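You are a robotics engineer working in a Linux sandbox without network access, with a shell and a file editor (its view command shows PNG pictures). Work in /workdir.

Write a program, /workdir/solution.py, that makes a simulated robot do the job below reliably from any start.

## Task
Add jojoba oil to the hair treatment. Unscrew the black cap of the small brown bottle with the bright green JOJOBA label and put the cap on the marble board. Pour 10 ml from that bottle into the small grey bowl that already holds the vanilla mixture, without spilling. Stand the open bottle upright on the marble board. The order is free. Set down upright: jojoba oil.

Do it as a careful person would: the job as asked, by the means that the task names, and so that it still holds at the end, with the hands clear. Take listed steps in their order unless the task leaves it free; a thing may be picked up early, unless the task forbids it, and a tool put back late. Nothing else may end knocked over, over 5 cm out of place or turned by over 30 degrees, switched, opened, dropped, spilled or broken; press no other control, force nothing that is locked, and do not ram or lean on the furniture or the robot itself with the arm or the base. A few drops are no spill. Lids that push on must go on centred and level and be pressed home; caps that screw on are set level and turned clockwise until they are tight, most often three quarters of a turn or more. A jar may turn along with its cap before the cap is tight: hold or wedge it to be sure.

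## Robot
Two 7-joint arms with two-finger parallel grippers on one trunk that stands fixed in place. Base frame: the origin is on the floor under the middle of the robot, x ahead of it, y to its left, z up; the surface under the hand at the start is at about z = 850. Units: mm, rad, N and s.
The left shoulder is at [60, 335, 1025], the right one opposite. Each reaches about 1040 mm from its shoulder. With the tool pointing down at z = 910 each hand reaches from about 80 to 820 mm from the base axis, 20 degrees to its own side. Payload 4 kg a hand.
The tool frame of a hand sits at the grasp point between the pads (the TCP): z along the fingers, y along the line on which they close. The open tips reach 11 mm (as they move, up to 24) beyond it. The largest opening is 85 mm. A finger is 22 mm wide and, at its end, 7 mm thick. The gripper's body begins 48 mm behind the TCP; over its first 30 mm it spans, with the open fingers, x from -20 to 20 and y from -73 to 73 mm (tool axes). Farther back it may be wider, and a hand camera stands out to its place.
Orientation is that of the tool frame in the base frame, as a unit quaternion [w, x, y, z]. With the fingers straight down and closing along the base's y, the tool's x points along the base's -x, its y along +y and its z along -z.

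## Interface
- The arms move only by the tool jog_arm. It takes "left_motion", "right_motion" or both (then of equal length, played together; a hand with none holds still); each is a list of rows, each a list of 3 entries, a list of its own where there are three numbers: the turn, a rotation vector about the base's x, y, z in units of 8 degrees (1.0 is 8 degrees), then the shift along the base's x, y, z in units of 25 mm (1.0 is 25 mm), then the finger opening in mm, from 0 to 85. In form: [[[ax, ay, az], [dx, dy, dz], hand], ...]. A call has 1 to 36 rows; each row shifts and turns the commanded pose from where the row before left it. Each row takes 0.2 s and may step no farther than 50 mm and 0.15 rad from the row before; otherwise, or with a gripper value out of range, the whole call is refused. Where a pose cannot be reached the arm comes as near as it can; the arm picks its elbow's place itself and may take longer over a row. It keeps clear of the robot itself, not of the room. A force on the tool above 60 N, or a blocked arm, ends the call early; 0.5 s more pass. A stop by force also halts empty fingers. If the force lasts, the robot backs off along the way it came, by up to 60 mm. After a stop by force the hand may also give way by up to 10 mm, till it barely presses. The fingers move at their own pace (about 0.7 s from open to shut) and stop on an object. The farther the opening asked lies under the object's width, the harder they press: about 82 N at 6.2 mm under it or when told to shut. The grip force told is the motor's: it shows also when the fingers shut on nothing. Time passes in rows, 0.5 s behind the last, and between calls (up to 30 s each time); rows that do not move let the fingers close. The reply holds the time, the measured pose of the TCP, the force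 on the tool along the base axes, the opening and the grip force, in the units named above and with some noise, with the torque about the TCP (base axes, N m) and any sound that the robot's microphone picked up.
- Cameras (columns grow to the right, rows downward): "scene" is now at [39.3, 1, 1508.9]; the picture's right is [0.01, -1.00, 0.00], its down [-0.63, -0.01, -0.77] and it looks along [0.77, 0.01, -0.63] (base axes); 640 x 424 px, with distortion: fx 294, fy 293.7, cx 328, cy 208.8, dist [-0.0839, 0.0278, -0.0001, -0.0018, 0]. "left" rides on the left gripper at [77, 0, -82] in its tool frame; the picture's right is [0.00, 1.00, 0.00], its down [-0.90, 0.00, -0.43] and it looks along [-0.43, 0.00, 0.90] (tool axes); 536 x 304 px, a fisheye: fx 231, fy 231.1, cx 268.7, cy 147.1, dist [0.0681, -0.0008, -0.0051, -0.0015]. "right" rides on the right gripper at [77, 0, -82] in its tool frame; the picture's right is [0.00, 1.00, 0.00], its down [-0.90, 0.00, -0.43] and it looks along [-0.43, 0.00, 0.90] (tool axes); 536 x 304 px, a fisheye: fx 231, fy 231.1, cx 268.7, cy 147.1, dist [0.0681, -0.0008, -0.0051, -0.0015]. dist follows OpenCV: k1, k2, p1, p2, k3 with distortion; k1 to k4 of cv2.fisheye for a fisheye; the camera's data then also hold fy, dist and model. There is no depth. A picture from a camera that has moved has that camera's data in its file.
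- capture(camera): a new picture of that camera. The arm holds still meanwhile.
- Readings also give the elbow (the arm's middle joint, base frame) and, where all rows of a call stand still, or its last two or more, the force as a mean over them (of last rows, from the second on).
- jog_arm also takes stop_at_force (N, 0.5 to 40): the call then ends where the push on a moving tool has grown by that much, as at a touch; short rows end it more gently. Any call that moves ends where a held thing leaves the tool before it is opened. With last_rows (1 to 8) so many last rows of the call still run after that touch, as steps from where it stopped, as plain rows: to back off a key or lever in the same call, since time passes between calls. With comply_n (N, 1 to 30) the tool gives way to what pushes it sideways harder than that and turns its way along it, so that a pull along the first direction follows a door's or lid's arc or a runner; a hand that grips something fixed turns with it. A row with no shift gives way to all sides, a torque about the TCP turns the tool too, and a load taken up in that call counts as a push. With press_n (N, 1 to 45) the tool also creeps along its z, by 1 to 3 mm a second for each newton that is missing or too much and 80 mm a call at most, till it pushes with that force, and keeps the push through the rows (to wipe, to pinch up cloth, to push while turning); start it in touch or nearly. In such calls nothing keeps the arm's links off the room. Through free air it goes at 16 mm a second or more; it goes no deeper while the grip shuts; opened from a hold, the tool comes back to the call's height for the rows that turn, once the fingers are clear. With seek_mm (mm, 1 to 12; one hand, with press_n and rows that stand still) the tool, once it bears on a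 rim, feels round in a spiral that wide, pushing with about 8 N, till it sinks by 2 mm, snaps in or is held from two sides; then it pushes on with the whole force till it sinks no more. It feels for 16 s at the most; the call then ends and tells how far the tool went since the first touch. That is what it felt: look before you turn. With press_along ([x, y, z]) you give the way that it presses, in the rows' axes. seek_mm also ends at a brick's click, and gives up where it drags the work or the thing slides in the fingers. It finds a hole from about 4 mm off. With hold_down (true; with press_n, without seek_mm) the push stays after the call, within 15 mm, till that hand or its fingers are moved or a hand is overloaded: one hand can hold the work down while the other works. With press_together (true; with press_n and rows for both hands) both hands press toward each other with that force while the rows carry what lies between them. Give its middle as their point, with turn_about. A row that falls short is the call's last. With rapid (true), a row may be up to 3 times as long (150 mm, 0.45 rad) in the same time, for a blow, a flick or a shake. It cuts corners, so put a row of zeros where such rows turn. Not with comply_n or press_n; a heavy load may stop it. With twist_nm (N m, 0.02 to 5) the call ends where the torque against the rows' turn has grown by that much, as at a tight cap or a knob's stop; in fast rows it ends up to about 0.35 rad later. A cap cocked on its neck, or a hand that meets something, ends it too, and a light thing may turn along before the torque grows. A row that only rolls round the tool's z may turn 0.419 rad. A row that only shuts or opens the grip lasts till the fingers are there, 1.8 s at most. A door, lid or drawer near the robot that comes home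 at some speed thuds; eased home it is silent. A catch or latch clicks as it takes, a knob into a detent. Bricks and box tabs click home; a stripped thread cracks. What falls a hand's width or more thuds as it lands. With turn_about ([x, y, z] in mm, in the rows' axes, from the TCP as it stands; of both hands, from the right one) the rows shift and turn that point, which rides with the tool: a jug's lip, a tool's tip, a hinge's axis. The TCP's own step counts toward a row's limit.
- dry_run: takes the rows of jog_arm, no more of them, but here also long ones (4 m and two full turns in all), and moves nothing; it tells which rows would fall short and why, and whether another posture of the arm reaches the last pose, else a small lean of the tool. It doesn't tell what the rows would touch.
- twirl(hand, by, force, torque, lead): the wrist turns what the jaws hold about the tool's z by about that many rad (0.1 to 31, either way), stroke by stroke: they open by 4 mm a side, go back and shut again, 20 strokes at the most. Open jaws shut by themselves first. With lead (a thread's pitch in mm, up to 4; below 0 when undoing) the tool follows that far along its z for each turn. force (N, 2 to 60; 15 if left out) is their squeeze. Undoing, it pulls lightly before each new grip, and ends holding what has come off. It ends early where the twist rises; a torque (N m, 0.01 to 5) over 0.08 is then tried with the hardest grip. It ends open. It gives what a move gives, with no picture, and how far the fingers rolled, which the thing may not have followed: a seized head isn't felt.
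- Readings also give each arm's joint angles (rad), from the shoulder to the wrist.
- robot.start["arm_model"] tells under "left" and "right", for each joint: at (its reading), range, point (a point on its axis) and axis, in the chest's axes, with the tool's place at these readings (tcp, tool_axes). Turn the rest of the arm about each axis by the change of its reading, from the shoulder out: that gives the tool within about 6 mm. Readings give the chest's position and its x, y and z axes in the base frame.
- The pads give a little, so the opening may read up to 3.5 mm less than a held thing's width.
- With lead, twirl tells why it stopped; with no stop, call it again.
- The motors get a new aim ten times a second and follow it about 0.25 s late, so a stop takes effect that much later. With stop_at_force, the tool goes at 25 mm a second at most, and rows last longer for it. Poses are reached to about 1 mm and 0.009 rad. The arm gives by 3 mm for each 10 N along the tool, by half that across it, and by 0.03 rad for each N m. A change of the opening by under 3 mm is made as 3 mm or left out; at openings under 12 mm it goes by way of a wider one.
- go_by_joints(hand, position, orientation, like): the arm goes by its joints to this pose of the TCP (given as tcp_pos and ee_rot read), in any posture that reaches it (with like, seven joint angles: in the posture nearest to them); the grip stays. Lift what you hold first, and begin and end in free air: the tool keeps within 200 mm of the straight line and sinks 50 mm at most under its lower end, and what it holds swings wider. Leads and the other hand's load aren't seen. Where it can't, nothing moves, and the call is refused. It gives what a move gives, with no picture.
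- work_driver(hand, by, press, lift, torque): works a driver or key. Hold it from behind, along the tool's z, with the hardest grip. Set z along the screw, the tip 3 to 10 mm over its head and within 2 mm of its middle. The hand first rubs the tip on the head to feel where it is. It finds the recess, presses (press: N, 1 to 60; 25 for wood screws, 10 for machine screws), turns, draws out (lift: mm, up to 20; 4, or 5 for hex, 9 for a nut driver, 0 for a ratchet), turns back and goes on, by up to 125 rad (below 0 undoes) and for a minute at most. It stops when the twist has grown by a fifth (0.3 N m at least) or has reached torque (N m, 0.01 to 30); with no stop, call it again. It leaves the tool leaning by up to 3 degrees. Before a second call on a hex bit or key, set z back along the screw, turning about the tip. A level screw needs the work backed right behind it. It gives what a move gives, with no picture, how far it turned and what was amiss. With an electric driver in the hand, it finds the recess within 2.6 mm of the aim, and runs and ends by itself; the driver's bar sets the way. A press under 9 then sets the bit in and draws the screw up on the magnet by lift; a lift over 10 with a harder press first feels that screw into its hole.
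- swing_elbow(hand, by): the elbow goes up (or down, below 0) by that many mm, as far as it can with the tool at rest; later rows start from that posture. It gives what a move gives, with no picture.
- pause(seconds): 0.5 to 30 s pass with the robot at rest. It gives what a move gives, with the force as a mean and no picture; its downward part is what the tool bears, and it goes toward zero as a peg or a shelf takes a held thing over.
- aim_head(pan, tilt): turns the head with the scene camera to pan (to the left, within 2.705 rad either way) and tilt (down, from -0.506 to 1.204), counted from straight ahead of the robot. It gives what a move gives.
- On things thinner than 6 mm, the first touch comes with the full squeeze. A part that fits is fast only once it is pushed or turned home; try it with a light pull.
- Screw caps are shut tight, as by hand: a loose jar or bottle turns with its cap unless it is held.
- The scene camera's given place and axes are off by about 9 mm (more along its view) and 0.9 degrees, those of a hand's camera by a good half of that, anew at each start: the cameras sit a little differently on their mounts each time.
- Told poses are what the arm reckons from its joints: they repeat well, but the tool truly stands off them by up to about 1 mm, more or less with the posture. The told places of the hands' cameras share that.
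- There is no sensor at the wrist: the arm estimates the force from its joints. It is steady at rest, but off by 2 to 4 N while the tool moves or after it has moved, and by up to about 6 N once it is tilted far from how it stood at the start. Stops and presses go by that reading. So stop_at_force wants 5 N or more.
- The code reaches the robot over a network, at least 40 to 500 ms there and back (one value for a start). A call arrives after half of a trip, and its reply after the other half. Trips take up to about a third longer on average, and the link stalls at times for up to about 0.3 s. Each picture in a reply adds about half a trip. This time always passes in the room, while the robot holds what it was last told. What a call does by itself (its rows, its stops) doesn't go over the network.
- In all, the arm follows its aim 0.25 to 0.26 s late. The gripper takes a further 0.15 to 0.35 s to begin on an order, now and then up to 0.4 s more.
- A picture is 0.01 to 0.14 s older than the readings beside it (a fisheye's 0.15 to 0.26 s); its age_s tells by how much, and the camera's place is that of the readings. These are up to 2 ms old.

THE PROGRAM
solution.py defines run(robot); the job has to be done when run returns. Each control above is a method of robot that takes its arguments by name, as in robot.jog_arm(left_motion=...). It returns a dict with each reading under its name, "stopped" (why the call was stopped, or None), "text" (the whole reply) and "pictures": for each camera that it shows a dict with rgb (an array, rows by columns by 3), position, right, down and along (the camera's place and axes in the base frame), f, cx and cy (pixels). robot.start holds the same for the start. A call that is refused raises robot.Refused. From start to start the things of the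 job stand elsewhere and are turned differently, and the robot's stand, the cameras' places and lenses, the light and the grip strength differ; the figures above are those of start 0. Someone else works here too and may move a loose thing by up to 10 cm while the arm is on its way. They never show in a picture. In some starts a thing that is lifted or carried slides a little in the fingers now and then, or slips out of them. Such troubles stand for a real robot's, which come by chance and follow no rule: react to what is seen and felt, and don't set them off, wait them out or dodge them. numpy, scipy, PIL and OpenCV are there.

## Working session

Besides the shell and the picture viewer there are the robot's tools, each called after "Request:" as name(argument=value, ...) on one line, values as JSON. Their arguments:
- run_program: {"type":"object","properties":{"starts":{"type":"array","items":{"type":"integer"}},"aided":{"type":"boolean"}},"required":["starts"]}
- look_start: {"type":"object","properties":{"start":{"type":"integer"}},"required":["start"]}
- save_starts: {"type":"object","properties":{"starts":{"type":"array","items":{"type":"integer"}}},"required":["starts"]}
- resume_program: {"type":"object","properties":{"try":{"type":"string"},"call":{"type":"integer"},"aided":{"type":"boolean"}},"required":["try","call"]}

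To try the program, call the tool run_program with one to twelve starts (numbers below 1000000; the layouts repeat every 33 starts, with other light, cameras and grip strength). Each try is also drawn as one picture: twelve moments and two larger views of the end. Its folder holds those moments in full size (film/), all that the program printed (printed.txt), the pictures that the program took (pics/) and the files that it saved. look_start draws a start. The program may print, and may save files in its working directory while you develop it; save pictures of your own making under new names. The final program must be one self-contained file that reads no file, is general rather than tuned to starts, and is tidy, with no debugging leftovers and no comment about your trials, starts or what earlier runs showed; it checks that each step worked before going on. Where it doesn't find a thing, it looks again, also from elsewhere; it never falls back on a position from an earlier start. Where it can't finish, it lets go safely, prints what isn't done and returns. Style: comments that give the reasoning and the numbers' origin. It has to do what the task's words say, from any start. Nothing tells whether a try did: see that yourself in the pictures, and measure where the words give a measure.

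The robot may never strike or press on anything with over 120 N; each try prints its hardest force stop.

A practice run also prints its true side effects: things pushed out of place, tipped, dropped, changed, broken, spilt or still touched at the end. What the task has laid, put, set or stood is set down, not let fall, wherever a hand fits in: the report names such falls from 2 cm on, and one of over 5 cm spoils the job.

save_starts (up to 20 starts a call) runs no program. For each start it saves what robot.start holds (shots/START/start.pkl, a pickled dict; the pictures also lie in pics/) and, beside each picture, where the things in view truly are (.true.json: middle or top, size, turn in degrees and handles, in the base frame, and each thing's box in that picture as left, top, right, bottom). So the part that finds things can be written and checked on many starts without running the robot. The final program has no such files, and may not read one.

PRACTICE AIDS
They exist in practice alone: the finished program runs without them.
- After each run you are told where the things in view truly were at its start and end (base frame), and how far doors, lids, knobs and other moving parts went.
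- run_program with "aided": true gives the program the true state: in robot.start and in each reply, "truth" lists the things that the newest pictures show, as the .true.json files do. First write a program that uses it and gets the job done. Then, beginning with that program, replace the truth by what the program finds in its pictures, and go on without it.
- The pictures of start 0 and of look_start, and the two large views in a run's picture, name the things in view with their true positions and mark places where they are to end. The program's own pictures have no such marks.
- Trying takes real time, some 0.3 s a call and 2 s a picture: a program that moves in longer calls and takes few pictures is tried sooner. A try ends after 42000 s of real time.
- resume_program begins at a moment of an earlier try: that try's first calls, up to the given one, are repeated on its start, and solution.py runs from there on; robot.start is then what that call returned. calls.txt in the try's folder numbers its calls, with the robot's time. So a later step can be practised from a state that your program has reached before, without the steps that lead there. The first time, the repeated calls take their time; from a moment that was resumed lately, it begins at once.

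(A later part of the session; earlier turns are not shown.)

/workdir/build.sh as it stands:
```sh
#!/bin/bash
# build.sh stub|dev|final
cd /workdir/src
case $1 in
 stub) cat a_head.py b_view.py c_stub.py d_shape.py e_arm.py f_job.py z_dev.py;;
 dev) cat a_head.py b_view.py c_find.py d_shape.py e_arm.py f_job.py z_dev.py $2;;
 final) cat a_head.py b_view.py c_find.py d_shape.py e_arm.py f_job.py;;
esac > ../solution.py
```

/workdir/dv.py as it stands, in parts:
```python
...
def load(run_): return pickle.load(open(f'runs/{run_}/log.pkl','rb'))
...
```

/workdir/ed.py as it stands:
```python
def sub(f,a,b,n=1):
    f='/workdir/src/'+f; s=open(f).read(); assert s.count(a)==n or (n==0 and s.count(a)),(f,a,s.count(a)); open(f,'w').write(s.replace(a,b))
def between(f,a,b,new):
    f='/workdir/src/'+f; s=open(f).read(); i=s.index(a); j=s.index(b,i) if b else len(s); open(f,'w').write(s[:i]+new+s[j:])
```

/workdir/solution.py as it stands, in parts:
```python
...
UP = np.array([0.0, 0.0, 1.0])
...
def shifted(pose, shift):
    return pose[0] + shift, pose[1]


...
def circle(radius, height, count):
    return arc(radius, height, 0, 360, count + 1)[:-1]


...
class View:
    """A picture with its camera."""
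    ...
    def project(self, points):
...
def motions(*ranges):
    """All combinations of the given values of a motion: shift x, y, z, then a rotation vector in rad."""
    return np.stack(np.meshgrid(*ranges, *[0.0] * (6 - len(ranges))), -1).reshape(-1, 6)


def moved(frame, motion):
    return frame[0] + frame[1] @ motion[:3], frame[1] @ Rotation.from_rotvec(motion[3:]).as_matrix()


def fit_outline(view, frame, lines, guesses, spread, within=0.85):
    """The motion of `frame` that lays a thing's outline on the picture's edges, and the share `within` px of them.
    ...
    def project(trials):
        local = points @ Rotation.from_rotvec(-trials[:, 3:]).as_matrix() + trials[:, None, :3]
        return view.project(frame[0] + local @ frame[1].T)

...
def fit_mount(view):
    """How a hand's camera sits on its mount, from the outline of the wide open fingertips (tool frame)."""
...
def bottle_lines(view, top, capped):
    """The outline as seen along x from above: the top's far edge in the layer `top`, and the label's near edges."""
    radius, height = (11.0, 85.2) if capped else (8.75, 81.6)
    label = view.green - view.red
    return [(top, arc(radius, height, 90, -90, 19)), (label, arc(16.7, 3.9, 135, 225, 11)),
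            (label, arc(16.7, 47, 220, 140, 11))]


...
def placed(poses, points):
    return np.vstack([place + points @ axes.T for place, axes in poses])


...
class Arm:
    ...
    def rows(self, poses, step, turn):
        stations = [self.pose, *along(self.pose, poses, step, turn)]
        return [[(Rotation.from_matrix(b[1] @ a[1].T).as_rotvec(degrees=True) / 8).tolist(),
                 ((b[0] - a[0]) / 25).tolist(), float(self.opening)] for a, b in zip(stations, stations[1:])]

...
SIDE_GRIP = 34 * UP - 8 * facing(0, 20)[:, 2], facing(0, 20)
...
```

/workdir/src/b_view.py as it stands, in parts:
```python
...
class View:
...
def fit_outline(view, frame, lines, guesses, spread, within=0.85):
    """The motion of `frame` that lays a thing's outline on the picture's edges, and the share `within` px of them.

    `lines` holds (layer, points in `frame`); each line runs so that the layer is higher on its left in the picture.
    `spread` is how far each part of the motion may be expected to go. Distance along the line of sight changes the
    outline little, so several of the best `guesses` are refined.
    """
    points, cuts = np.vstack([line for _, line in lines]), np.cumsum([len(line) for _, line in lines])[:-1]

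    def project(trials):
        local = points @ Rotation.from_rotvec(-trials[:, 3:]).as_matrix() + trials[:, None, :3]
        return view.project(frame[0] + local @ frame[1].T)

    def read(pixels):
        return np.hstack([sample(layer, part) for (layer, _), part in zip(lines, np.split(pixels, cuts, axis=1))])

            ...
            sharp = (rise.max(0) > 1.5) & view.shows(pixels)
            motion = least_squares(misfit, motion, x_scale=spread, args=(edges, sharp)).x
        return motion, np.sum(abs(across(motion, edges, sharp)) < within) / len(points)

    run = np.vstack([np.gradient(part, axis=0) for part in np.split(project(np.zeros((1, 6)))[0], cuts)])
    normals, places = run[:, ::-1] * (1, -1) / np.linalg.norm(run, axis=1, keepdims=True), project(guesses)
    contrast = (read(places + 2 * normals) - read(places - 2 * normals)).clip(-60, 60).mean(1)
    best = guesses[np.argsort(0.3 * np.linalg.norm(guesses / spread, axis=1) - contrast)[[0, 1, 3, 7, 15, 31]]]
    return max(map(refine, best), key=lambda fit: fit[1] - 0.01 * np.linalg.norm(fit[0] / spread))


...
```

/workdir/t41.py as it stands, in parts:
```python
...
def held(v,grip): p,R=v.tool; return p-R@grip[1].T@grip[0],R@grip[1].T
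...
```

Request:
run_program(starts=[84,85,86,87,88,89,90,91,92,93,94,95])

```text
start 84: the program ran to its end; ended at 275 s after 108 calls; force stops 0; side effects: none; picture: runs/028_start84/film.png
truly, at the start (base frame, mm): jojoba oil bottle middle [550.0, 80.0, 891.0], turned -90.0 degrees; marble board middle [687.0, -234.0, 859.0], turned 7.0 degrees; small mixing bowl middle [698.0, -286.0, 886.0], turned 7.0 degrees; bottle cap middle [550.0, 80.0, 928.0], turned -90.0 degrees; funnel middle [804.0, -312.0, 963.0], turned -3.0 degrees
truly, at the end (base frame, mm): jojoba oil bottle middle [605.0, -240.0, 909.0], turned -80.0 degrees; marble board middle [687.0, -234.0, 859.0], turned 7.0 degrees; small mixing bowl middle [698.0, -286.0, 886.0], turned 7.0 degrees; bottle cap middle [725.0, 340.0, 940.0], turned -72.0 degrees; vanilla extract bottle middle [725.0, 340.0, 897.0], turned -72.0 degrees; bottle cap middle [621.0, -153.0, 875.0], turned -51.0 degrees; bottle cap middle [745.0, 515.0, 925.0], turned -65.0 degrees; funnel middle [804.0, -312.0, 963.0], turned -3.0 degrees; teaspoon measure middle [708.0, -535.0, 852.0], turned -8.0 degrees; bottle cap middle [780.0, 430.0, 925.0], turned -78.0 degrees; right table drawer middle [558.0, -450.0, 751.0], slid to 0.0 (shut 0.0, open 320.0); left table drawer middle [559.0, 250.0, 751.0], slid to 0.0 (shut 0.0, open 320.0); half-teaspoon measure middle [704.0, -587.0, 852.0], turned -2.0 degrees; peppermint oil bottle middle [745.0, 515.0, 889.0], turned -65.0 degrees; rosemary oil bottle middle [780.0, 430.0, 889.0], turned -78.0 degrees
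truly, parts that move: left bulb wall of the serum bottle slides from 0 (shut) to 4 (open) mm: -0 at the start, -0 to -0 on the way, -0 at the end; left table drawer slides from 0 (shut) to 320 (open) mm: 0 at the start, 0 to 0 on the way, 0 at the end; right bulb wall of the serum bottle slides from 0 (shut) to 4 (open) mm: -0 at the start, -0 to -0 on the way, -0 at the end; right bulb wall of the blue bottle slides from 0 (shut) to 4 (open) mm: -0 at the start, -0 to -0 on the way, -0 at the end; right table drawer slides from 0 (shut) to 320 (open) mm: 0 at the start, 0 to 0 on the way, 0 at the end
put_bottle: the right hand's load came to rest -6 mm off the surface
The puddle shows 10.0 ml of oil.
All is done.
oil [0.0, 10.0] end 90.6 regrips 3 dry 0 refused 0 pitches [80]

start 85: the program ran to its end; ended at 264 s after 99 calls; force stops 0; side effects: none; picture: runs/028_start85/film.png
truly, at the start (base frame, mm): jojoba oil bottle middle [550.0, 30.0, 891.0], turned -90.0 degrees; marble board middle [716.0, -215.0, 859.0], turned 9.0 degrees; small mixing bowl middle [728.0, -267.0, 886.0], turned 9.0 degrees; bottle cap middle [550.0, 30.0, 928.0], turned -90.0 degrees
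truly, at the end (base frame, mm): jojoba oil bottle middle [642.0, -196.0, 909.0], turned -92.0 degrees; marble board middle [716.0, -215.0, 859.0], turned 9.0 degrees; small mixing bowl middle [728.0, -267.0, 886.0], turned 9.0 degrees; bottle cap middle [725.0, 290.0, 940.0], turned -72.0 degrees; left bulb wall of the serum bottle middle [691.0, 562.0, 948.0], slid to -0.0 (shut 0.0, open 4.0); right bulb wall of the serum bottle middle [689.0, 567.0, 948.0], slid to -0.0 (shut 0.0, open 4.0); bottle cap middle [745.0, 465.0, 925.0], turned -65.0 degrees; vanilla extract bottle middle [725.0, 290.0, 897.0], turned -72.0 degrees; dropper middle [690.0, 565.0, 898.0], turned -70.0 degrees; bottle cap middle [780.0, 380.0, 925.0], turned -78.0 degrees; hair oil bottle middle [690.0, 565.0, 889.0], turned -70.0 degrees; peppermint oil bottle middle [745.0, 465.0, 889.0], turned -65.0 degrees; right table drawer middle [558.0, -500.0, 751.0], slid to 0.0 (shut 0.0, open 320.0); teaspoon measure middle [708.0, -585.0, 852.0], turned -8.0 degrees; rosemary oil bottle middle [780.0, 380.0, 889.0], turned -78.0 degrees; funnel middle [835.0, -290.0, 963.0], turned -2.0 degrees
truly, parts that move: left bulb wall of the serum bottle slides from 0 (shut) to 4 (open) mm: -0 at the start, -0 to -0 on the way, -0 at the end; right bulb wall of the serum bottle slides from 0 (shut) to 4 (open) mm: -0 at the start, -0 to -0 on the way, -0 at the end; left table drawer slides from 0 (shut) to 320 (open) mm: 0 at the start, 0 to 0 on the way, 0 at the end; right bulb wall of the blue bottle slides from 0 (shut) to 4 (open) mm: -0 at the start, -0 to -0 on the way, -0 at the end; right table drawer slides from 0 (shut) to 320 (open) mm: 0 at the start, 0 to 0 on the way, 0 at the end
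The puddle shows 10.6 ml of oil.
All is done.
oil [0.0, 10.6] end 89.6 regrips -1 dry 0 refused 0 pitches [70]

start 86: the program ran to its end; ended at 268 s after 101 calls; force stops 0; side effects: none; picture: runs/028_start86/film.png
truly, at the start (base frame, mm): jojoba oil bottle middle [500.0, 80.0, 891.0], turned -90.0 degrees; marble board middle [773.0, -99.0, 859.0], turned 93.0 degrees; small mixing bowl middle [826.0, -92.0, 886.0], turned 93.0 degrees; bottle cap middle [500.0, 80.0, 928.0], turned -90.0 degrees
truly, at the end (base frame, mm): jojoba oil bottle middle [764.0, -170.0, 909.0], turned -92.0 degrees; marble board middle [773.0, -99.0, 859.0], turned 93.0 degrees; small mixing bowl middle [826.0, -92.0, 886.0], turned 93.0 degrees; bottle cap middle [675.0, 340.0, 940.0], turned -72.0 degrees; vanilla extract bottle middle [675.0, 340.0, 897.0], turned -72.0 degrees; bottle cap middle [695.0, 515.0, 925.0], turned -65.0 degrees; bottle cap middle [730.0, 430.0, 925.0], turned -78.0 degrees; left bulb wall of the serum bottle middle [641.0, 612.0, 948.0], slid to -0.0 (shut 0.0, open 4.0); right bulb wall of the serum bottle middle [639.0, 617.0, 948.0], slid to -0.0 (shut 0.0, open 4.0); teaspoon measure middle [658.0, -535.0, 852.0], turned -8.0 degrees; peppermint oil bottle middle [695.0, 515.0, 889.0], turned -65.0 degrees; rosemary oil bottle middle [730.0, 430.0, 889.0], turned -78.0 degrees; dropper middle [640.0, 615.0, 898.0], turned -70.0 degrees; right table drawer middle [508.0, -450.0, 751.0], slid to 0.0 (shut 0.0, open 320.0); half-teaspoon measure middle [654.0, -587.0, 852.0], turned -2.0 degrees; left table drawer middle [509.0, 250.0, 751.0], slid to 0.0 (shut 0.0, open 320.0)
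truly, parts that move: left bulb wall of the serum bottle slides from 0 (shut) to 4 (open) mm: -0 at the start, -0 to -0 on the way, -0 at the end; right bulb wall of the serum bottle slides from 0 (shut) to 4 (open) mm: -0 at the start, -0 to -0 on the way, -0 at the end; left table drawer slides from 0 (shut) to 320 (open) mm: 0 at the start, 0 to 0 on the way, 0 at the end; right bulb wall of the blue bottle slides from 0 (shut) to 4 (open) mm: -0 at the start, -0 to -0 on the way, -0 at the end; right table drawer slides from 0 (shut) to 320 (open) mm: 0 at the start, 0 to 0 on the way, 0 at the end; left bulb wall of the blue bottle slides from 0 (shut) to 4 (open) mm: -0 at the start, -0 to -0 on the way, -0 at the end
The puddle shows 9.8 ml of oil.
All is done.
oil [1.0, 9.8] end 90.7 regrips 0 dry 0 refused 0 pitches [70]

start 87: the program ran to its end; ended at 242 s after 98 calls; force stops 0; side effects: none; picture: runs/028_start87/film.png
truly, at the start (base frame, mm): jojoba oil bottle middle [500.0, 30.0, 891.0], turned -90.0 degrees; marble board middle [709.0, -222.0, 859.0], turned 89.0 degrees; small mixing bowl middle [763.0, -219.0, 886.0], turned 89.0 degrees; bottle cap middle [500.0, 30.0, 928.0], turned -90.0 degrees; bottle cap middle [675.0, 290.0, 940.0], turned -72.0 degrees
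truly, at the end (base frame, mm): jojoba oil bottle middle [672.0, -277.0, 909.0], turned -96.0 degrees; marble board middle [709.0, -222.0, 859.0], turned 89.0 degrees; small mixing bowl middle [763.0, -219.0, 886.0], turned 89.0 degrees; bottle cap middle [675.0, 290.0, 940.0], turned -72.0 degrees; bottle cap middle [695.0, 465.0, 925.0], turned -65.0 degrees; vanilla extract bottle middle [675.0, 290.0, 897.0], turned -72.0 degrees; bottle cap middle [730.0, 380.0, 925.0], turned -78.0 degrees; bottle cap middle [642.0, -229.0, 875.0], turned -46.0 degrees; peppermint oil bottle middle [695.0, 465.0, 889.0], turned -65.0 degrees; hair oil bottle middle [640.0, 565.0, 889.0], turned -70.0 degrees; rosemary oil bottle middle [730.0, 380.0, 889.0], turned -78.0 degrees; teaspoon measure middle [658.0, -585.0, 852.0], turned -8.0 degrees; right table drawer middle [508.0, -500.0, 751.0], slid to 0.0 (shut 0.0, open 320.0); half-teaspoon measure middle [654.0, -637.0, 852.0], turned -2.0 degrees; left table drawer middle [509.0, 200.0, 751.0], slid to 0.0 (shut 0.0, open 320.0)
truly, parts that move: left bulb wall of the serum bottle slides from 0 (shut) to 4 (open) mm: -0 at the start, -0 to -0 on the way, -0 at the end; left table drawer slides from 0 (shut) to 320 (open) mm: 0 at the start, 0 to 0 on the way, 0 at the end; right bulb wall of the blue bottle slides from 0 (shut) to 4 (open) mm: -0 at the start, -0 to -0 on the way, -0 at the end; right bulb wall of the serum bottle slides from 0 (shut) to 4 (open) mm: -0 at the start, -0 to -0 on the way, -0 at the end; left bulb wall of the blue bottle slides from 0 (shut) to 4 (open) mm: -0 at the start, -0 to -0 on the way, -0 at the end; right table drawer slides from 0 (shut) to 320 (open) mm: 0 at the start, 0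 to 0 on the way, 0 at the end
The puddle shows 10.2 ml of oil.
All is done.
oil [0.2, 10.2] end 89.4 regrips 0 dry 0 refused 0 pitches [70]

start 88: the program ran to its end; ended at 239 s after 99 calls; force stops 0; side effects: none; picture: runs/028_start88/film.png
truly, at the start (base frame, mm): jojoba oil bottle middle [500.0, 130.0, 891.0], turned -90.0 degrees; marble board middle [730.0, 33.0, 859.0], turned 79.0 degrees; small mixing bowl middle [783.0, 26.0, 886.0], turned 79.0 degrees; bottle cap middle [500.0, 130.0, 928.0], turned -90.0 degrees; tablespoon measure middle [749.0, 136.0, 871.0], turned -165.0 degrees
truly, at the end (base frame, mm): jojoba oil bottle middle [693.0, -14.0, 909.0], turned -81.0 degrees; marble board middle [730.0, 33.0, 859.0], turned 79.0 degrees; small mixing bowl middle [783.0, 26.0, 886.0], turned 79.0 degrees; bottle cap middle [675.0, 390.0, 940.0], turned -72.0 degrees; vanilla extract bottle middle [675.0, 390.0, 897.0], turned -72.0 degrees; teaspoon measure middle [658.0, -485.0, 852.0], turned -8.0 degrees; half-teaspoon measure middle [654.0, -537.0, 852.0], turned -2.0 degrees; bottle cap middle [730.0, 480.0, 925.0], turned -78.0 degrees; bottle cap middle [695.0, 565.0, 925.0], turned -65.0 degrees; right table drawer middle [508.0, -400.0, 751.0], slid to 0.0 (shut 0.0, open 320.0); left table drawer middle [509.0, 300.0, 751.0], slid to 0.0 (shut 0.0, open 320.0); rosemary oil bottle middle [730.0, 480.0, 889.0], turned -78.0 degrees; left bulb wall of the serum bottle middle [641.0, 662.0, 948.0], slid to -0.0 (shut 0.0, open 4.0); peppermint oil bottle middle [695.0, 565.0, 889.0], turned -65.0 degrees; dropper middle [640.0, 665.0, 898.0], turned -70.0 degrees
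truly, parts that move: left table drawer slides from 0 (shut) to 320 (open) mm: 0 at the start, 0 to 0 on the way, 0 at the end; left bulb wall of the serum bottle slides from 0 (shut) to 4 (open) mm: -0 at the start, -0 to -0 on the way, -0 at the end; right bulb wall of the blue bottle slides from 0 (shut) to 4 (open) mm: -0 at the start, -0 to -0 on the way, -0 at the end; right bulb wall of the serum bottle slides from 0 (shut) to 4 (open) mm: -0 at the start, -0 to -0 on the way, -0 at the end; left bulb wall of the blue bottle slides from 0 (shut) to 4 (open) mm: -0 at the start, -0 to -0 on the way, -0 at the end; right table drawer slides from 0 (shut) to 320 (open) mm: 0 at the start, 0 to 0 on the way, 0 at the end
The puddle shows 10.2 ml of oil.
All is done.
oil [0.0, 10.2] end 89.6 regrips 2 dry 0 refused 0 pitches [90]

start 89: the program ran to its end; ended at 247 s after 99 calls; force stops 0; side effects: none; picture: runs/028_start89/film.png
truly, at the start (base frame, mm): jojoba oil bottle middle [550.0, 80.0, 891.0], turned -90.0 degrees; marble board middle [746.0, -85.0, 859.0], turned -90.0 degrees; small mixing bowl middle [693.0, -89.0, 886.0], turned -90.0 degrees; funnel middle [653.0, -191.0, 963.0], turned -100.0 degrees; bottle cap middle [550.0, 80.0, 928.0], turned -90.0 degrees; cobalt dropper bottle middle [654.0, -186.0, 907.0], turned -90.0 degrees; right bulb wall of the blue bottle middle [694.0, -254.0, 884.0], slid to -0.0 (shut 0.0, open 4.0); tablespoon measure middle [747.0, -190.0, 871.0], turned 26.0 degrees; dropper middle [743.0, -249.0, 876.0], turned -81.0 degrees
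truly, at the end (base frame, mm): jojoba oil bottle middle [842.0, -39.0, 909.0], turned -126.0 degrees; marble board middle [746.0, -85.0, 859.0], turned -90.0 degrees; small mixing bowl middle [693.0, -89.0, 886.0], turned -90.0 degrees; funnel middle [653.0, -191.0, 963.0], turned -100.0 degrees; bottle cap middle [725.0, 340.0, 940.0], turned -72.0 degrees; vanilla extract bottle middle [725.0, 340.0, 897.0], turned -72.0 degrees; cobalt dropper bottle middle [654.0, -186.0, 907.0], turned -90.0 degrees; left bulb wall of the blue bottle middle [695.0, -259.0, 884.0], slid to -0.0 (shut 0.0, open 4.0); right bulb wall of the blue bottle middle [694.0, -254.0, 884.0], slid to -0.0 (shut 0.0, open 4.0); bottle cap middle [745.0, 515.0, 925.0], turned -65.0 degrees; bottle cap middle [780.0, 430.0, 925.0], turned -78.0 degrees; teaspoon measure middle [708.0, -535.0, 852.0], turned -8.0 degrees; right table drawer middle [558.0, -450.0, 751.0], slid to 0.0 (shut 0.0, open 320.0); left table drawer middle [559.0, 250.0, 751.0], slid to 0.0 (shut 0.0, open 320.0); dropper middle [743.0, -249.0, 876.0], turned -81.0 degrees; half-teaspoon measure middle [704.0, -587.0, 852.0], turned -2.0 degrees
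truly, parts that move: right bulb wall of the blue bottle slides from 0 (shut) to 4 (open) mm: -0 at the start, -0 to -0 on the way, -0 at the end; left bulb wall of the serum bottle slides from 0 (shut) to 4 (open) mm: -0 at the start, -0 to -0 on the way, -0 at the end; left table drawer slides from 0 (shut) to 320 (open) mm: 0 at the start, 0 to 0 on the way, 0 at the end; right bulb wall of the serum bottle slides from 0 (shut) to 4 (open) mm: -0 at the start, -0 to -0 on the way, -0 at the end; left bulb wall of the blue bottle slides from 0 (shut) to 4 (open) mm: -0 at the start, -0 to -0 on the way, -0 at the end; right table drawer slides from 0 (shut) to 320 (open) mm: 0 at the start, 0 to 0 on the way, 0 at the end
The puddle shows 10.8 ml of oil.
All is done.
oil [0.0, 10.8] end 89.6 regrips 0 dry 0 refused 0 pitches [70]

start 90: the program ran to its end; ended at 248 s after 101 calls; force stops 0; side effects: none; picture: runs/028_start90/film.png
truly, at the start (base frame, mm): jojoba oil bottle middle [550.0, 30.0, 891.0], turned -90.0 degrees; marble board middle [729.0, -245.0, 859.0], turned 6.0 degrees; small mixing bowl middle [739.0, -298.0, 886.0], turned 6.0 degrees; bottle cap middle [550.0, 30.0, 928.0], turned -90.0 degrees
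truly, at the end (base frame, mm): jojoba oil bottle middle [659.0, -225.0, 909.0], turned -96.0 degrees; marble board middle [729.0, -245.0, 859.0], turned 6.0 degrees; small mixing bowl middle [739.0, -298.0, 886.0], turned 6.0 degrees; bottle cap middle [725.0, 290.0, 940.0], turned -72.0 degrees; bottle cap middle [745.0, 465.0, 925.0], turned -65.0 degrees; vanilla extract bottle middle [725.0, 290.0, 897.0], turned -72.0 degrees; bottle cap middle [780.0, 380.0, 925.0], turned -78.0 degrees; hair oil bottle middle [690.0, 565.0, 889.0], turned -70.0 degrees; peppermint oil bottle middle [745.0, 465.0, 889.0], turned -65.0 degrees; right table drawer middle [558.0, -500.0, 751.0], slid to 0.0 (shut 0.0, open 320.0); teaspoon measure middle [708.0, -585.0, 852.0], turned -8.0 degrees; rosemary oil bottle middle [780.0, 380.0, 889.0], turned -78.0 degrees; bottle cap middle [693.0, -165.0, 875.0], turned -39.0 degrees; left table drawer middle [559.0, 200.0, 751.0], slid to 0.0 (shut 0.0, open 320.0)
truly, parts that move: left bulb wall of the serum bottle slides from 0 (shut) to 4 (open) mm: -0 at the start, -0 to -0 on the way, -0 at the end; left table drawer slides from 0 (shut) to 320 (open) mm: 0 at the start, 0 to 0 on the way, 0 at the end; right bulb wall of the serum bottle slides from 0 (shut) to 4 (open) mm: -0 at the start, -0 to -0 on the way, -0 at the end; right bulb wall of the blue bottle slides from 0 (shut) to 4 (open) mm: -0 at the start, -0 to -0 on the way, -0 at the end; right table drawer slides from 0 (shut) to 320 (open) mm: 0 at the start, 0 to 0 on the way, 0 at the end
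The puddle shows 10.6 ml of oil.
All is done.
oil [0.4, 10.6] end 90.2 regrips 2 dry 0 refused 0 pitches [70]

start 91: the program ran to its end; ended at 286 s after 98 calls; force stops 0; side effects: none; picture: runs/028_start91/film.png
truly, at the start (base frame, mm): jojoba oil bottle middle [500.0, 130.0, 891.0], turned -90.0 degrees; marble board middle [740.0, -144.0, 859.0], turned -18.0 degrees; small mixing bowl middle [728.0, -196.0, 886.0], turned -18.0 degrees; bottle cap middle [500.0, 130.0, 928.0], turned -90.0 degrees; bottle cap middle [675.0, 390.0, 940.0], turned -72.0 degrees; left table drawer middle [508.0, 300.0, 751.0], slid to 0.0 (shut 0.0, open 320.0); vanilla extract bottle middle [675.0, 390.0, 897.0], turned -72.0 degrees
truly, at the end (base frame, mm): jojoba oil bottle middle [722.0, -60.0, 909.0], turned -85.0 degrees; marble board middle [740.0, -144.0, 859.0], turned -18.0 degrees; small mixing bowl middle [728.0, -196.0, 886.0], turned -18.0 degrees; bottle cap middle [675.0, 390.0, 940.0], turned -72.0 degrees; vanilla extract bottle middle [675.0, 390.0, 897.0], turned -72.0 degrees; teaspoon measure middle [658.0, -485.0, 852.0], turned -8.0 degrees; half-teaspoon measure middle [655.0, -536.0, 852.0], turned -2.0 degrees; bottle cap middle [730.0, 480.0, 925.0], turned -78.0 degrees; bottle cap middle [695.0, 565.0, 925.0], turned -65.0 degrees; right table drawer middle [508.0, -400.0, 751.0], slid to 0.0 (shut 0.0, open 320.0); left table drawer middle [508.0, 300.0, 751.0], slid to 0.0 (shut 0.0, open 320.0); rosemary oil bottle middle [730.0, 480.0, 889.0], turned -78.0 degrees; left bulb wall of the serum bottle middle [641.0, 663.0, 948.0], slid to -0.0 (shut 0.0, open 4.0); peppermint oil bottle middle [695.0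, 565.0, 889.0], turned -65.0 degrees; funnel middle [812.0, -265.0, 963.0], turned -28.0 degrees; dropper middle [640.0, 665.0, 898.0], turned -70.0 degrees
truly, parts that move: left table drawer slides from 0 (shut) to 320 (open) mm: 0 at the start, 0 to 0 on the way, 0 at the end; left bulb wall of the serum bottle slides from 0 (shut) to 4 (open) mm: -0 at the start, -0 to -0 on the way, -0 at the end; right bulb wall of the serum bottle slides from 0 (shut) to 4 (open) mm: -0 at the start, -0 to -0 on the way, -0 at the end; right bulb wall of the blue bottle slides from 0 (shut) to 4 (open) mm: -0 at the start, -0 to -0 on the way, -0 at the end; right table drawer slides from 0 (shut) to 320 (open) mm: 0 at the start, 0 to 0 on the way, 0 at the end; left bulb wall of the blue bottle slides from 0 (shut) to 4 (open) mm: -0 at the start, -0 to -0 on the way, -0 at the end
The puddle shows 10.8 ml of oil.
All is done.
oil [0.6, 10.8] end 89.0 regrips 0 dry 0 refused 0 pitches [80]

start 92: the program ran to its end; ended at 240 s after 99 calls; force stops 0; side effects: none; picture: runs/028_start92/film.png
truly, at the start (base frame, mm): jojoba oil bottle middle [550.0, 130.0, 891.0], turned -90.0 degrees; marble board middle [767.0, 87.0, 859.0], turned 89.0 degrees; small mixing bowl middle [821.0, 90.0, 886.0], turned 89.0 degrees; bottle cap middle [550.0, 130.0, 928.0], turned -90.0 degrees; bottle cap middle [725.0, 390.0, 940.0], turned -72.0 degrees; left table drawer middle [559.0, 300.0, 751.0], slid to 0.0 (shut 0.0, open 320.0)
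truly, at the end (base frame, mm): jojoba oil bottle middle [730.0, 43.0, 909.0], turned -76.0 degrees; marble board middle [767.0, 87.0, 859.0], turned 89.0 degrees; small mixing bowl middle [821.0, 90.0, 886.0], turned 89.0 degrees; bottle cap middle [725.0, 390.0, 940.0], turned -72.0 degrees; vanilla extract bottle middle [725.0, 390.0, 897.0], turned -72.0 degrees; teaspoon measure middle [708.0, -485.0, 852.0], turned -8.0 degrees; right table drawer middle [558.0, -400.0, 751.0], slid to 0.0 (shut 0.0, open 320.0); half-teaspoon measure middle [704.0, -537.0, 852.0], turned -2.0 degrees; left table drawer middle [559.0, 300.0, 751.0], slid to 0.0 (shut 0.0, open 320.0); bottle cap middle [780.0, 480.0, 925.0], turned -78.0 degrees; bottle cap middle [745.0, 565.0, 925.0], turned -65.0 degrees
truly, parts that move: left table drawer slides from 0 (shut) to 320 (open) mm: 0 at the start, 0 to 0 on the way, 0 at the end; left bulb wall of the serum bottle slides from 0 (shut) to 4 (open) mm: -0 at the start, -0 to -0 on the way, -0 at the end; right bulb wall of the blue bottle slides from 0 (shut) to 4 (open) mm: -0 at the start, -0 to -0 on the way, -0 at the end; right bulb wall of the serum bottle slides from 0 (shut) to 4 (open) mm: -0 at the start, -0 to -0 on the way, -0 at the end; left bulb wall of the blue bottle slides from 0 (shut) to 4 (open) mm: -0 at the start, -0 to -0 on the way, -0 at the end; right table drawer slides from 0 (shut) to 320 (open) mm: 0 at the start, 0 to 0 on the way, 0 at the end
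The puddle shows 10.0 ml of oil.
All is done.
oil [0.0, 10.0] end 89.6 regrips 0 dry 0 refused 0 pitches [90]

start 93: the program ran to its end; ended at 271 s after 100 calls; force stops 0; side effects: none; picture: runs/028_start93/film.png
truly, at the start (base frame, mm): jojoba oil bottle middle [600.0, 80.0, 891.0], turned -90.0 degrees; marble board middle [827.0, 51.0, 859.0], turned -98.0 degrees; small mixing bowl middle [774.0, 54.0, 886.0], turned -98.0 degrees; bottle cap middle [600.0, 80.0, 928.0], turned -90.0 degrees; funnel middle [721.0, -42.0, 963.0], turned -108.0 degrees; cobalt dropper bottle middle [723.0, -37.0, 907.0], turned -98.0 degrees; dropper middle [803.0, -111.0, 876.0], turned -89.0 degrees; tablespoon measure middle [814.0, -53.0, 871.0], turned 19.0 degrees
truly, at the end (base frame, mm): jojoba oil bottle middle [873.0, 137.0, 909.0], turned -99.0 degrees; marble board middle [827.0, 51.0, 859.0], turned -98.0 degrees; small mixing bowl middle [774.0, 54.0, 886.0], turned -98.0 degrees; bottle cap middle [775.0, 340.0, 940.0], turned -72.0 degrees; vanilla extract bottle middle [775.0, 340.0, 897.0], turned -72.0 degrees; right table drawer middle [608.0, -450.0, 751.0], slid to 0.0 (shut 0.0, open 320.0); left bulb wall of the serum bottle middle [741.0, 612.0, 948.0], slid to -0.0 (shut 0.0, open 4.0)
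truly, parts that move: left bulb wall of the serum bottle slides from 0 (shut) to 4 (open) mm: -0 at the start, -0 to -0 on the way, -0 at the end; left table drawer slides from 0 (shut) to 320 (open) mm: 0 at the start, 0 to 0 on the way, 0 at the end; right bulb wall of the serum bottle slides from 0 (shut) to 4 (open) mm: -0 at the start, -0 to -0 on the way, -0 at the end; right bulb wall of the blue bottle slides from 0 (shut) to 4 (open) mm: -0 at the start, -0 to -0 on the way, -0 at the end; left bulb wall of the blue bottle slides from 0 (shut) to 4 (open) mm: -0 at the start, -0 to -0 on the way, -0 at the end; right table drawer slides from 0 (shut) to 320 (open) mm: 0 at the start, 0 to 0 on the way, 0 at the end
The puddle shows 10.6 ml of oil.
All is done.
oil [0.6, 10.6] end 90.0 regrips 0 dry 0 refused 0 pitches [70]

start 94: the program ran to its end; ended at 323 s after 119 calls; force stops 0; side effects: none; picture: runs/028_start94/film.png
truly, at the start (base frame, mm): jojoba oil bottle middle [550.0, 80.0, 891.0], turned -90.0 degrees; marble board middle [656.0, -197.0, 859.0], turned 95.0 degrees; small mixing bowl middle [709.0, -188.0, 886.0], turned 95.0 degrees; bottle cap middle [550.0, 80.0, 928.0], turned -90.0 degrees; tablespoon measure middle [646.0, -93.0, 871.0], turned -149.0 degrees; funnel middle [739.0, -83.0, 963.0], turned 85.0 degrees; bottle cap middle [725.0, 340.0, 940.0], turned -72.0 degrees; dropper middle [644.0, -34.0, 876.0], turned 104.0 degrees; left table drawer middle [559.0, 250.0, 751.0], slid to 0.0 (shut 0.0, open 320.0); vanilla extract bottle middle [725.0, 340.0, 897.0], turned -72.0 degrees; cobalt dropper bottle middle [739.0, -89.0, 907.0], turned 95.0 degrees
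truly, at the end (base frame, mm): jojoba oil bottle middle [618.0, -254.0, 909.0], turned -97.0 degrees; marble board middle [656.0, -197.0, 859.0], turned 95.0 degrees; small mixing bowl middle [709.0, -188.0, 886.0], turned 95.0 degrees; bottle cap middle [725.0, 340.0, 940.0], turned -72.0 degrees; bottle cap middle [581.0, -198.0, 875.0], turned -57.0 degrees; vanilla extract bottle middle [725.0, 340.0, 897.0], turned -72.0 degrees; bottle cap middle [745.0, 515.0, 925.0], turned -65.0 degrees; bottle cap middle [780.0, 430.0, 925.0], turned -78.0 degrees; teaspoon measure middle [708.0, -535.0, 852.0], turned -8.0 degrees; right table drawer middle [558.0, -450.0, 751.0], slid to 0.0 (shut 0.0, open 320.0); left table drawer middle [559.0, 250.0, 751.0], slid to 0.0 (shut 0.0, open 320.0); half-teaspoon measure middle [704.0, -587.0, 852.0], turned -2.0 degrees; peppermint oil bottle middle [745.0, 515.0, 889.0], turned -65.0 degrees; rosemary oil bottle middle [780.0, 430.0, 889.0], turned -78.0 degrees
truly, parts that move: left table drawer slides from 0 (shut) to 320 (open) mm: 0 at the start, 0 to 0 on the way, 0 at the end; left bulb wall of the serum bottle slides from 0 (shut) to 4 (open) mm: -0 at the start, -0 to -0 on the way, -0 at the end; right bulb wall of the serum bottle slides from 0 (shut) to 4 (open) mm: -0 at the start, -0 to -0 on the way, -0 at the end; right bulb wall of the blue bottle slides from 0 (shut) to 4 (open) mm: -0 at the start, -0 to -0 on the way, -0 at the end; left bulb wall of the blue bottle slides from 0 (shut) to 4 (open) mm: -0 at the start, -0 to -0 on the way, -0 at the end; right table drawer slides from 0 (shut) to 320 (open) mm: 0 at the start, 0 to 0 on the way, 0 at the end
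pour: what the right hand held has slipped out
The puddle shows 10.4 ml of oil.
All is done.
oil [0.0, 10.4] end 89.6 regrips 1 dry 0 refused 0 pitches [80]

start 95: the program ran to its end; ended at 285 s after 121 calls; force stops 0; side effects: none; picture: runs/028_start95/film.png
truly, at the start (base frame, mm): jojoba oil bottle middle [600.0, 80.0, 891.0], turned -90.0 degrees; marble board middle [818.0, -257.0, 859.0], turned -19.0 degrees; small mixing bowl middle [804.0, -309.0, 886.0], turned -19.0 degrees; bottle cap middle [600.0, 80.0, 928.0], turned -90.0 degrees
truly, at the end (base frame, mm): jojoba oil bottle middle [848.0, -187.0, 909.0], turned -119.0 degrees; marble board middle [818.0, -257.0, 859.0], turned -19.0 degrees; small mixing bowl middle [804.0, -309.0, 886.0], turned -19.0 degrees; bottle cap middle [775.0, 340.0, 940.0], turned -72.0 degrees; vanilla extract bottle middle [775.0, 340.0, 897.0], turned -72.0 degrees; right table drawer middle [608.0, -450.0, 751.0], slid to 0.0 (shut 0.0, open 320.0)
truly, parts that move: left bulb wall of the serum bottle slides from 0 (shut) to 4 (open) mm: -0 at the start, -0 to -0 on the way, -0 at the end; left table drawer slides from 0 (shut) to 320 (open) mm: 0 at the start, 0 to 0 on the way, 0 at the end; right bulb wall of the serum bottle slides from 0 (shut) to 4 (open) mm: -0 at the start, -0 to -0 on the way, -0 at the end; right bulb wall of the blue bottle slides from 0 (shut) to 4 (open) mm: -0 at the start, -0 to -0 on the way, -0 at the end; right table drawer slides from 0 (shut) to 320 (open) mm: 0 at the start, 0 to 0 on the way, 0 at the end
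The puddle shows 10.0 ml of oil.
All is done.
oil [0.0, 10.0] end 89.6 regrips 0 dry 0 refused 0 pitches [90, 56, 56]
```

```bash
cd /workdir && cat > t59.py <<'E'
import pickle,sys,numpy as np
from scipy.spatial.transform import Rotation
np.set_printoptions(precision=1,suppress=True)
for d in sys.argv[1:]:
    L=pickle.load(open(f'runs/{d}/log.pkl','rb')); N=pickle.load(open(f'runs/{d}/notes.pkl','rb'))
    print(d)
    for n in N:
        if n[1]=='note_grip':
            p,R=n[2]; print('  ',n[0],L[n[0]-1][1][:40],p,'pitch %.1f'%np.degrees(np.arcsin(-R[2,2])))
    print('   fit_held None:',sum(n[1]=='fit_held' and n[2] is None for n in N),'of',sum(n[1]=='fit_held' for n in N))
    for i,l in enumerate(L):
        if l[0]=='jog_arm' and 'right_motion' in l[2] and ('touch_down' in l[1] or 'left the' in (l[3]['stopped'] or '')): print('  ',i,l[1],l[3]['right_tcp_pos'],l[3]['right_gripper_width'],l[3]['right_wrist_force'],(l[3]['stopped'] or '')[:70],len(l[2]['right_motion']))
E
python t59.py 028_start84 028_start94 028_start88 028_start90
```

```text
028_start84
   17 take_bottle [-7.2  0.3 37. ] pitch 20.0
   59 pour>dose>tilt_to>watch_bottle [-8.7  0.8 39.8] pitch 18.2
   87 pour>tilt_to>watch_bottle [-15.8  -0.1  43.8] pitch 11.0
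   97 put_bottle>watch_bottle [-8.6 -0.3 38. ] pitch 19.3
   fit_held None: 1 of 22
   90 put_bottle>touch_down [667.6, -166.4, 921.5] 32.4 [3.9, -1.2, -1.3]  4
   91 put_bottle>touch_down [665.9, -166.4, 905.7] 32.4 [2.1, 1.3, -0.5] stopped in row 21 (right hand): the force on the tool changed by as mu 22
   92 put_bottle>touch_down [665.8, -166.4, 905.7] 32.4 [2.0, 1.8, 0.1] stopped in row 5 (right hand): the force on the tool changed by as muc 6
   97 put_bottle>touch_down [597.4, -242.3, 916.4] 32.4 [1.4, -1.0, -1.9]  4
   98 put_bottle>touch_down [597.9, -242.4, 905.2] 32.4 [1.8, 1.4, 0.0] stopped in row 15 (right hand): the force on the tool changed by as mu 23
028_start94
   17 take_bottle [-8.8  0.1 37. ] pitch 19.9
   66 take_bottle [-7.2  0.6 37. ] pitch 20.0
   fit_held None: 0 of 21
   48 pour [542.5, 78.3, 951.4] 0.0 [2.4, 2.7, -1.8] stopped in row 6 (right hand): the held thing left the tool; the comma 6
   108 put_bottle>touch_down [611.4, -254.2, 915.7] 31.8 [2.2, 3.6, -0.9]  3
   109 put_bottle>touch_down [612.0, -254.8, 905.6] 31.8 [4.3, 3.1, 2.3] stopped in row 13 (right hand): the force on the tool changed by as mu 23
028_start88
   17 take_bottle [-7.3  0.2 37.1] pitch 20.1
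   67 pour>dose>tilt_to>watch_bottle [-9.4  0.7 39.9] pitch 17.3
   69 pour>dose>tilt_to>watch_bottle [-7.   0.7 37.2] pitch 19.7
   fit_held None: 0 of 20
   88 put_bottle>touch_down [687.1, -16.7, 915.1] 31.4 [-2.5, 1.6, -2.0]  4
   89 put_bottle>touch_down [686.4, -16.6, 905.5] 31.4 [-2.3, 1.4, -0.7] stopped in row 16 (right hand): the force on the tool changed by as mu 22
028_start90
   17 take_bottle [-6.5 -0.7 37.1] pitch 19.8
   61 pour>dose>tilt_to>watch_bottle [-8.4  0.8 40.9] pitch 16.8
   65 pour>dose>tilt_to>watch_bottle [-5.8  0.8 37.5] pitch 19.6
   fit_held None: 1 of 20
   90 put_bottle>touch_down [653.2, -226.5, 915.3] 31.9 [0.6, -1.1, -2.7]  3
   91 put_bottle>touch_down [653.6, -226.2, 905.0] 31.9 [-0.1, -0.3, -1.9] stopped in row 15 (right hand): the force on the tool changed by as mu 22
```

```bash
cd /workdir && cat > t60.py <<'E'
import pickle,sys,numpy as np,cv2
import solution as S
from solution import *
np.set_printoptions(precision=2,suppress=True)
ims=[]
for d,i in (('028_start84',86),('028_start84',89),('028_start84',58),('028_start88',66),('028_start90',60)):
    L=pickle.load(open(f'runs/{d}/log.pkl','rb')); N=pickle.load(open(f'runs/{d}/notes.pkl','rb'))
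    assert L[i][0]=='capture',L[i][:2]
    mount=fit_mount(View(L[0][3]['pictures']['right']))[0]
    grip=[n[2] for n in N if n[1]=='note_grip'][0]
    r=next(L[j][3] for j in range(i,-1,-1) if 'right_ee_rot' in L[j][3]); w,x,y,z=r['right_ee_rot']; R=Rotation.from_quat([x,y,z,w]).as_matrix()
    frame=np.array(r['right_tcp_pos'])-R@grip[1].T@grip[0], R@grip[1].T
    v=View(L[i][3]['pictures']['right'],mount)
    mid=34*UP; pivot=shifted(frame,frame[1]@mid); lines=[(l,p-mid) for l,p in bottle_lines(v,v.blue,False)]
    sp=np.array([5,1,5,.01,.03,1e-4])
    g=motions(range(-15,16),0,range(-15,16,3),0,np.radians(np.arange(-15,16,1.5)))
    a=fit_outline(v,pivot,lines,g,sp); b=fit_outline(v,pivot,lines,np.zeros((32,6)),sp)
    print(d,i,'all',a[0][:3],np.degrees(a[0][4]).round(1),round(a[1],2),'zero',b[0][:3],np.degrees(b[0][4]).round(1),round(b[1],2))
    im=cv2.resize(L[i][3]['pictures']['right']['rgb'][60:280,208:328],None,fx=2.5,fy=2.5,interpolation=cv2.INTER_CUBIC)
    for m,c in ((a[0],(255,0,0)),(b[0],(0,120,255))):
        for p in v.project(placed([moved(pivot,m)],np.vstack([l for _,l in lines]))): cv2.circle(im,tuple(((p-(208,60)+.5)*2.5).astype(int).tolist()),1,c,-1)
    ims.append(im)
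cv2.imwrite('tmp/m.png',np.hstack(ims)[...,::-1])
E
python t60.py
```

```text
028_start84 86 all [ 0.92  0.67 -1.28] 0.8 1.0 zero [ 0.92  0.67 -1.28] 0.8 1.0
028_start84 89 all [ 1.57 -0.33 -0.88] 0.3 0.76 zero [ 1.51 -0.37 -0.79] 0.3 0.78
028_start84 58 all [ 1.35 -0.5  -3.1 ] 1.8 0.95 zero [ 0.6  -0.59 -2.12] 0.9 0.93
028_start88 66 all [ 1.75 -0.49 -3.22] 2.8 0.9 zero [-0.3  -0.37 -0.1 ] 0.3 0.85
028_start90 60 all [ 1.52 -1.56 -4.25] 3.0 0.93 zero [-0.67 -1.58 -0.62] 0.2 0.9
```

```bash
cd /workdir && sed -i "s/grip=\[n\[2\] for n in N if n\[1\]=='note_grip'\]\[0\]/grip=[n[2] for n in N if n[1]=='note_grip' and n[0]<=i][-1]/" t60.py && python t60.py
```

```text
028_start84 86 all [ 5.8   0.93 -5.84] 7.2 0.8 zero [-0.49  1.17  1.82] -1.0 1.0
028_start84 89 all [-6.5  -0.8   7.14] -8.6 0.78 zero [-0.49 -1.12  1.45] -1.9 0.56
028_start84 58 all [ 1.35 -0.5  -3.1 ] 1.8 0.95 zero [ 0.6  -0.59 -2.12] 0.9 0.93
028_start88 66 all [ 1.75 -0.49 -3.22] 2.8 0.9 zero [-0.3  -0.37 -0.1 ] 0.3 0.85
028_start90 60 all [ 1.52 -1.56 -4.25] 3.0 0.93 zero [-0.67 -1.58 -0.62] 0.2 0.9
```

```bash
cd /workdir && cat > t61.py <<'E'
import pickle,sys,glob,numpy as np
import solution as S
from solution import *
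from multiprocessing import Pool
def work(d):
    try: L=pickle.load(open(d+'/log.pkl','rb')); N=pickle.load(open(d+'/notes.pkl','rb'))
    except Exception: return None
    mount=fit_mount(View(L[0][3]['pictures']['right']))[0]; out=[]
    for i,l in enumerate(L):
        if l[0]!='capture' or not l[1].endswith('watch_bottle'): continue
        g=[n[2] for n in N if n[1]=='note_grip' and n[0]<=i and L[n[0]-1][1].endswith('take_bottle')]
        grip=g[-1] if g else SIDE_GRIP
        r=next(L[j][3] for j in range(i,-1,-1) if 'right_ee_rot' in L[j][3]); w,x,y,z=r['right_ee_rot']; R=Rotation.from_quat([x,y,z,w]).as_matrix()
        frame=np.array(r['right_tcp_pos'])-R@grip[1].T@grip[0], R@grip[1].T
        v=View(l[3]['pictures']['right'],mount)
        mid=34*UP; pivot=shifted(frame,frame[1]@mid); lines=[(a,p-mid) for a,p in bottle_lines(v,v.blue,False)]
        sp=np.array([5,1,5,.01,.03,1e-4])
        gs=motions(range(-15,16),0,range(-15,16,3),0,np.radians(np.arange(-15,16,1.5)))
        a=fit_outline(v,pivot,lines,gs,sp); b=fit_outline(v,pivot,lines,np.zeros((32,6)),sp)
        out.append((np.degrees(np.arccos(min(frame[1][2,2],1))),a,b))
    return d[5:],out
if __name__=='__main__':
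    with Pool(2) as p: res=[r for r in p.map(work,sorted(glob.glob('runs/02[2-8]_*'))) if r and r[1]]
    pickle.dump(res,open('tmp/held.pkl','wb')); print(len(res),sum(len(o) for _,o in res))
E
OMP_NUM_THREADS=1 timeout 570 python t61.py && cat > t62.py <<'E'
import pickle,numpy as np
from solution import *
res=pickle.load(open('tmp/held.pkl','rb')); sp=np.array([5,1,5,.01,.03,1e-4]); ends=np.outer((-34,48),UP); I=(np.zeros(3),np.eye(3))
def disp(m): return np.linalg.norm(placed([moved(I,m)],ends)-ends,axis=1).max()
for pen in (None,0.01,0.03,0.05):
    D=[]; rows=[]
    for d,o in res:
        f=[a if pen is None else max((a,b),key=lambda t:t[1]-pen*np.linalg.norm(t[0]/sp)) for _,a,b in o]
        x=[disp(m) if s>0.8 else np.nan for m,s in f]; D+=x
        if np.nanmax(x+[0])>4: rows.append((d,np.round(x).tolist()))
    D=np.array(D); print(pen,'nan',np.isnan(D).sum(),'>3',(D>3).sum(),'>4',(D>4).sum(),'>5',(D>5).sum(),'>6',(D>6).sum(),'runs',len(rows))
    if pen==0.03:
        for d,x in rows: print('   ',d,''.join('-' if v!=v else '%x'%min(int(v),15) for v in x))
E
python t62.py
```

```text
47 907
None nan 11 >3 184 >4 122 >5 92 >6 49 runs 16
0.01 nan 5 >3 180 >4 121 >5 91 >6 47 runs 15
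0.03 nan 5 >3 179 >4 120 >5 90 >6 46 runs 14
    022_start58 189899999999999998
    022_start63 1111211241222422111
    022_start64 113333333333333344444
    023_start67 12232333343333443221
    023_start71 2666766766766666675a
    023_start72 15565545655555566787
    023_start77 1243433334334343333
    024_start78 0565565555555655555
    024_start79 12122222232233333877
    027_start1 4556666656666676664
    027_start3 144444444444444558ff
    027_start5 11112222224512232111
    028_start84 12222433333333334422-2
    028_start88 11111111151111111011
0.05 nan 5 >3 175 >4 117 >5 89 >6 46 runs 12
```

```bash
cd /workdir && cat > tmp/e.py <<'E'
from ed import *
sub('b_view.py','''    outline little, so several of the best `guesses` are refined.
''','''    outline little, so several of the best `guesses` are refined, and so is no motion at all.
''')
sub('b_view.py','''    return max(map(refine, best), key=lambda''','''    return max(map(refine, [*best, np.zeros(6)]), key=lambda''')
E
PYTHONPATH=. python tmp/e.py && ./build.sh final && awk 'length > 120 {print FNR": "length}' solution.py; wc -l solution.py; grep -nE "pickle|open\(|truth|_NOTES|TODO|debug|trial[^s,\[ )]|start [0-9]|print\(" solution.py; python - <<'E'
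import ast,collections,re
src=open('/workdir/solution.py').read(); t=ast.parse(src)
defs=set(); uses=collections.Counter()
for n in ast.walk(t):
    if isinstance(n,(ast.FunctionDef,ast.ClassDef)): defs.add(n.name)
    elif isinstance(n,ast.Name):
        if isinstance(n.ctx,ast.Store): defs.add(n.id)
        else: uses[n.id]+=1
    elif isinstance(n,ast.Attribute):
        if isinstance(n.ctx,ast.Store): defs.add(n.attr)
        else: uses[n.attr]+=1
    elif isinstance(n,ast.alias): defs.add(n.asname or n.name)
    elif isinstance(n,ast.arg): defs.add(n.arg)
print('unused:',sorted(d for d in defs if not uses[d]))
for f in ast.walk(t):
    if isinstance(f,ast.FunctionDef):
        st={n.id for n in ast.walk(f) if isinstance(n,ast.Name) and isinstance(n.ctx,ast.Store)}|{a.arg for a in f.args.args}
        ld={n.id for n in ast.walk(f) if isinstance(n,ast.Name) and isinstance(n.ctx,ast.Load)}
        if st-ld-{'_','self'}: print(f.name,st-ld-{'_','self'})
E
```

```text
1225 solution.py
1202:        print(f"{step.__name__}: {trouble}")
1224:        print(f"The puddle shows {job.poured:.1f} ml of oil.")
1225:    print("Not done, or not seen to be: " + ", ".join(job.undone()) + "." if job.undone() else "All is done.")
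unused: ['_', '__init__']
```

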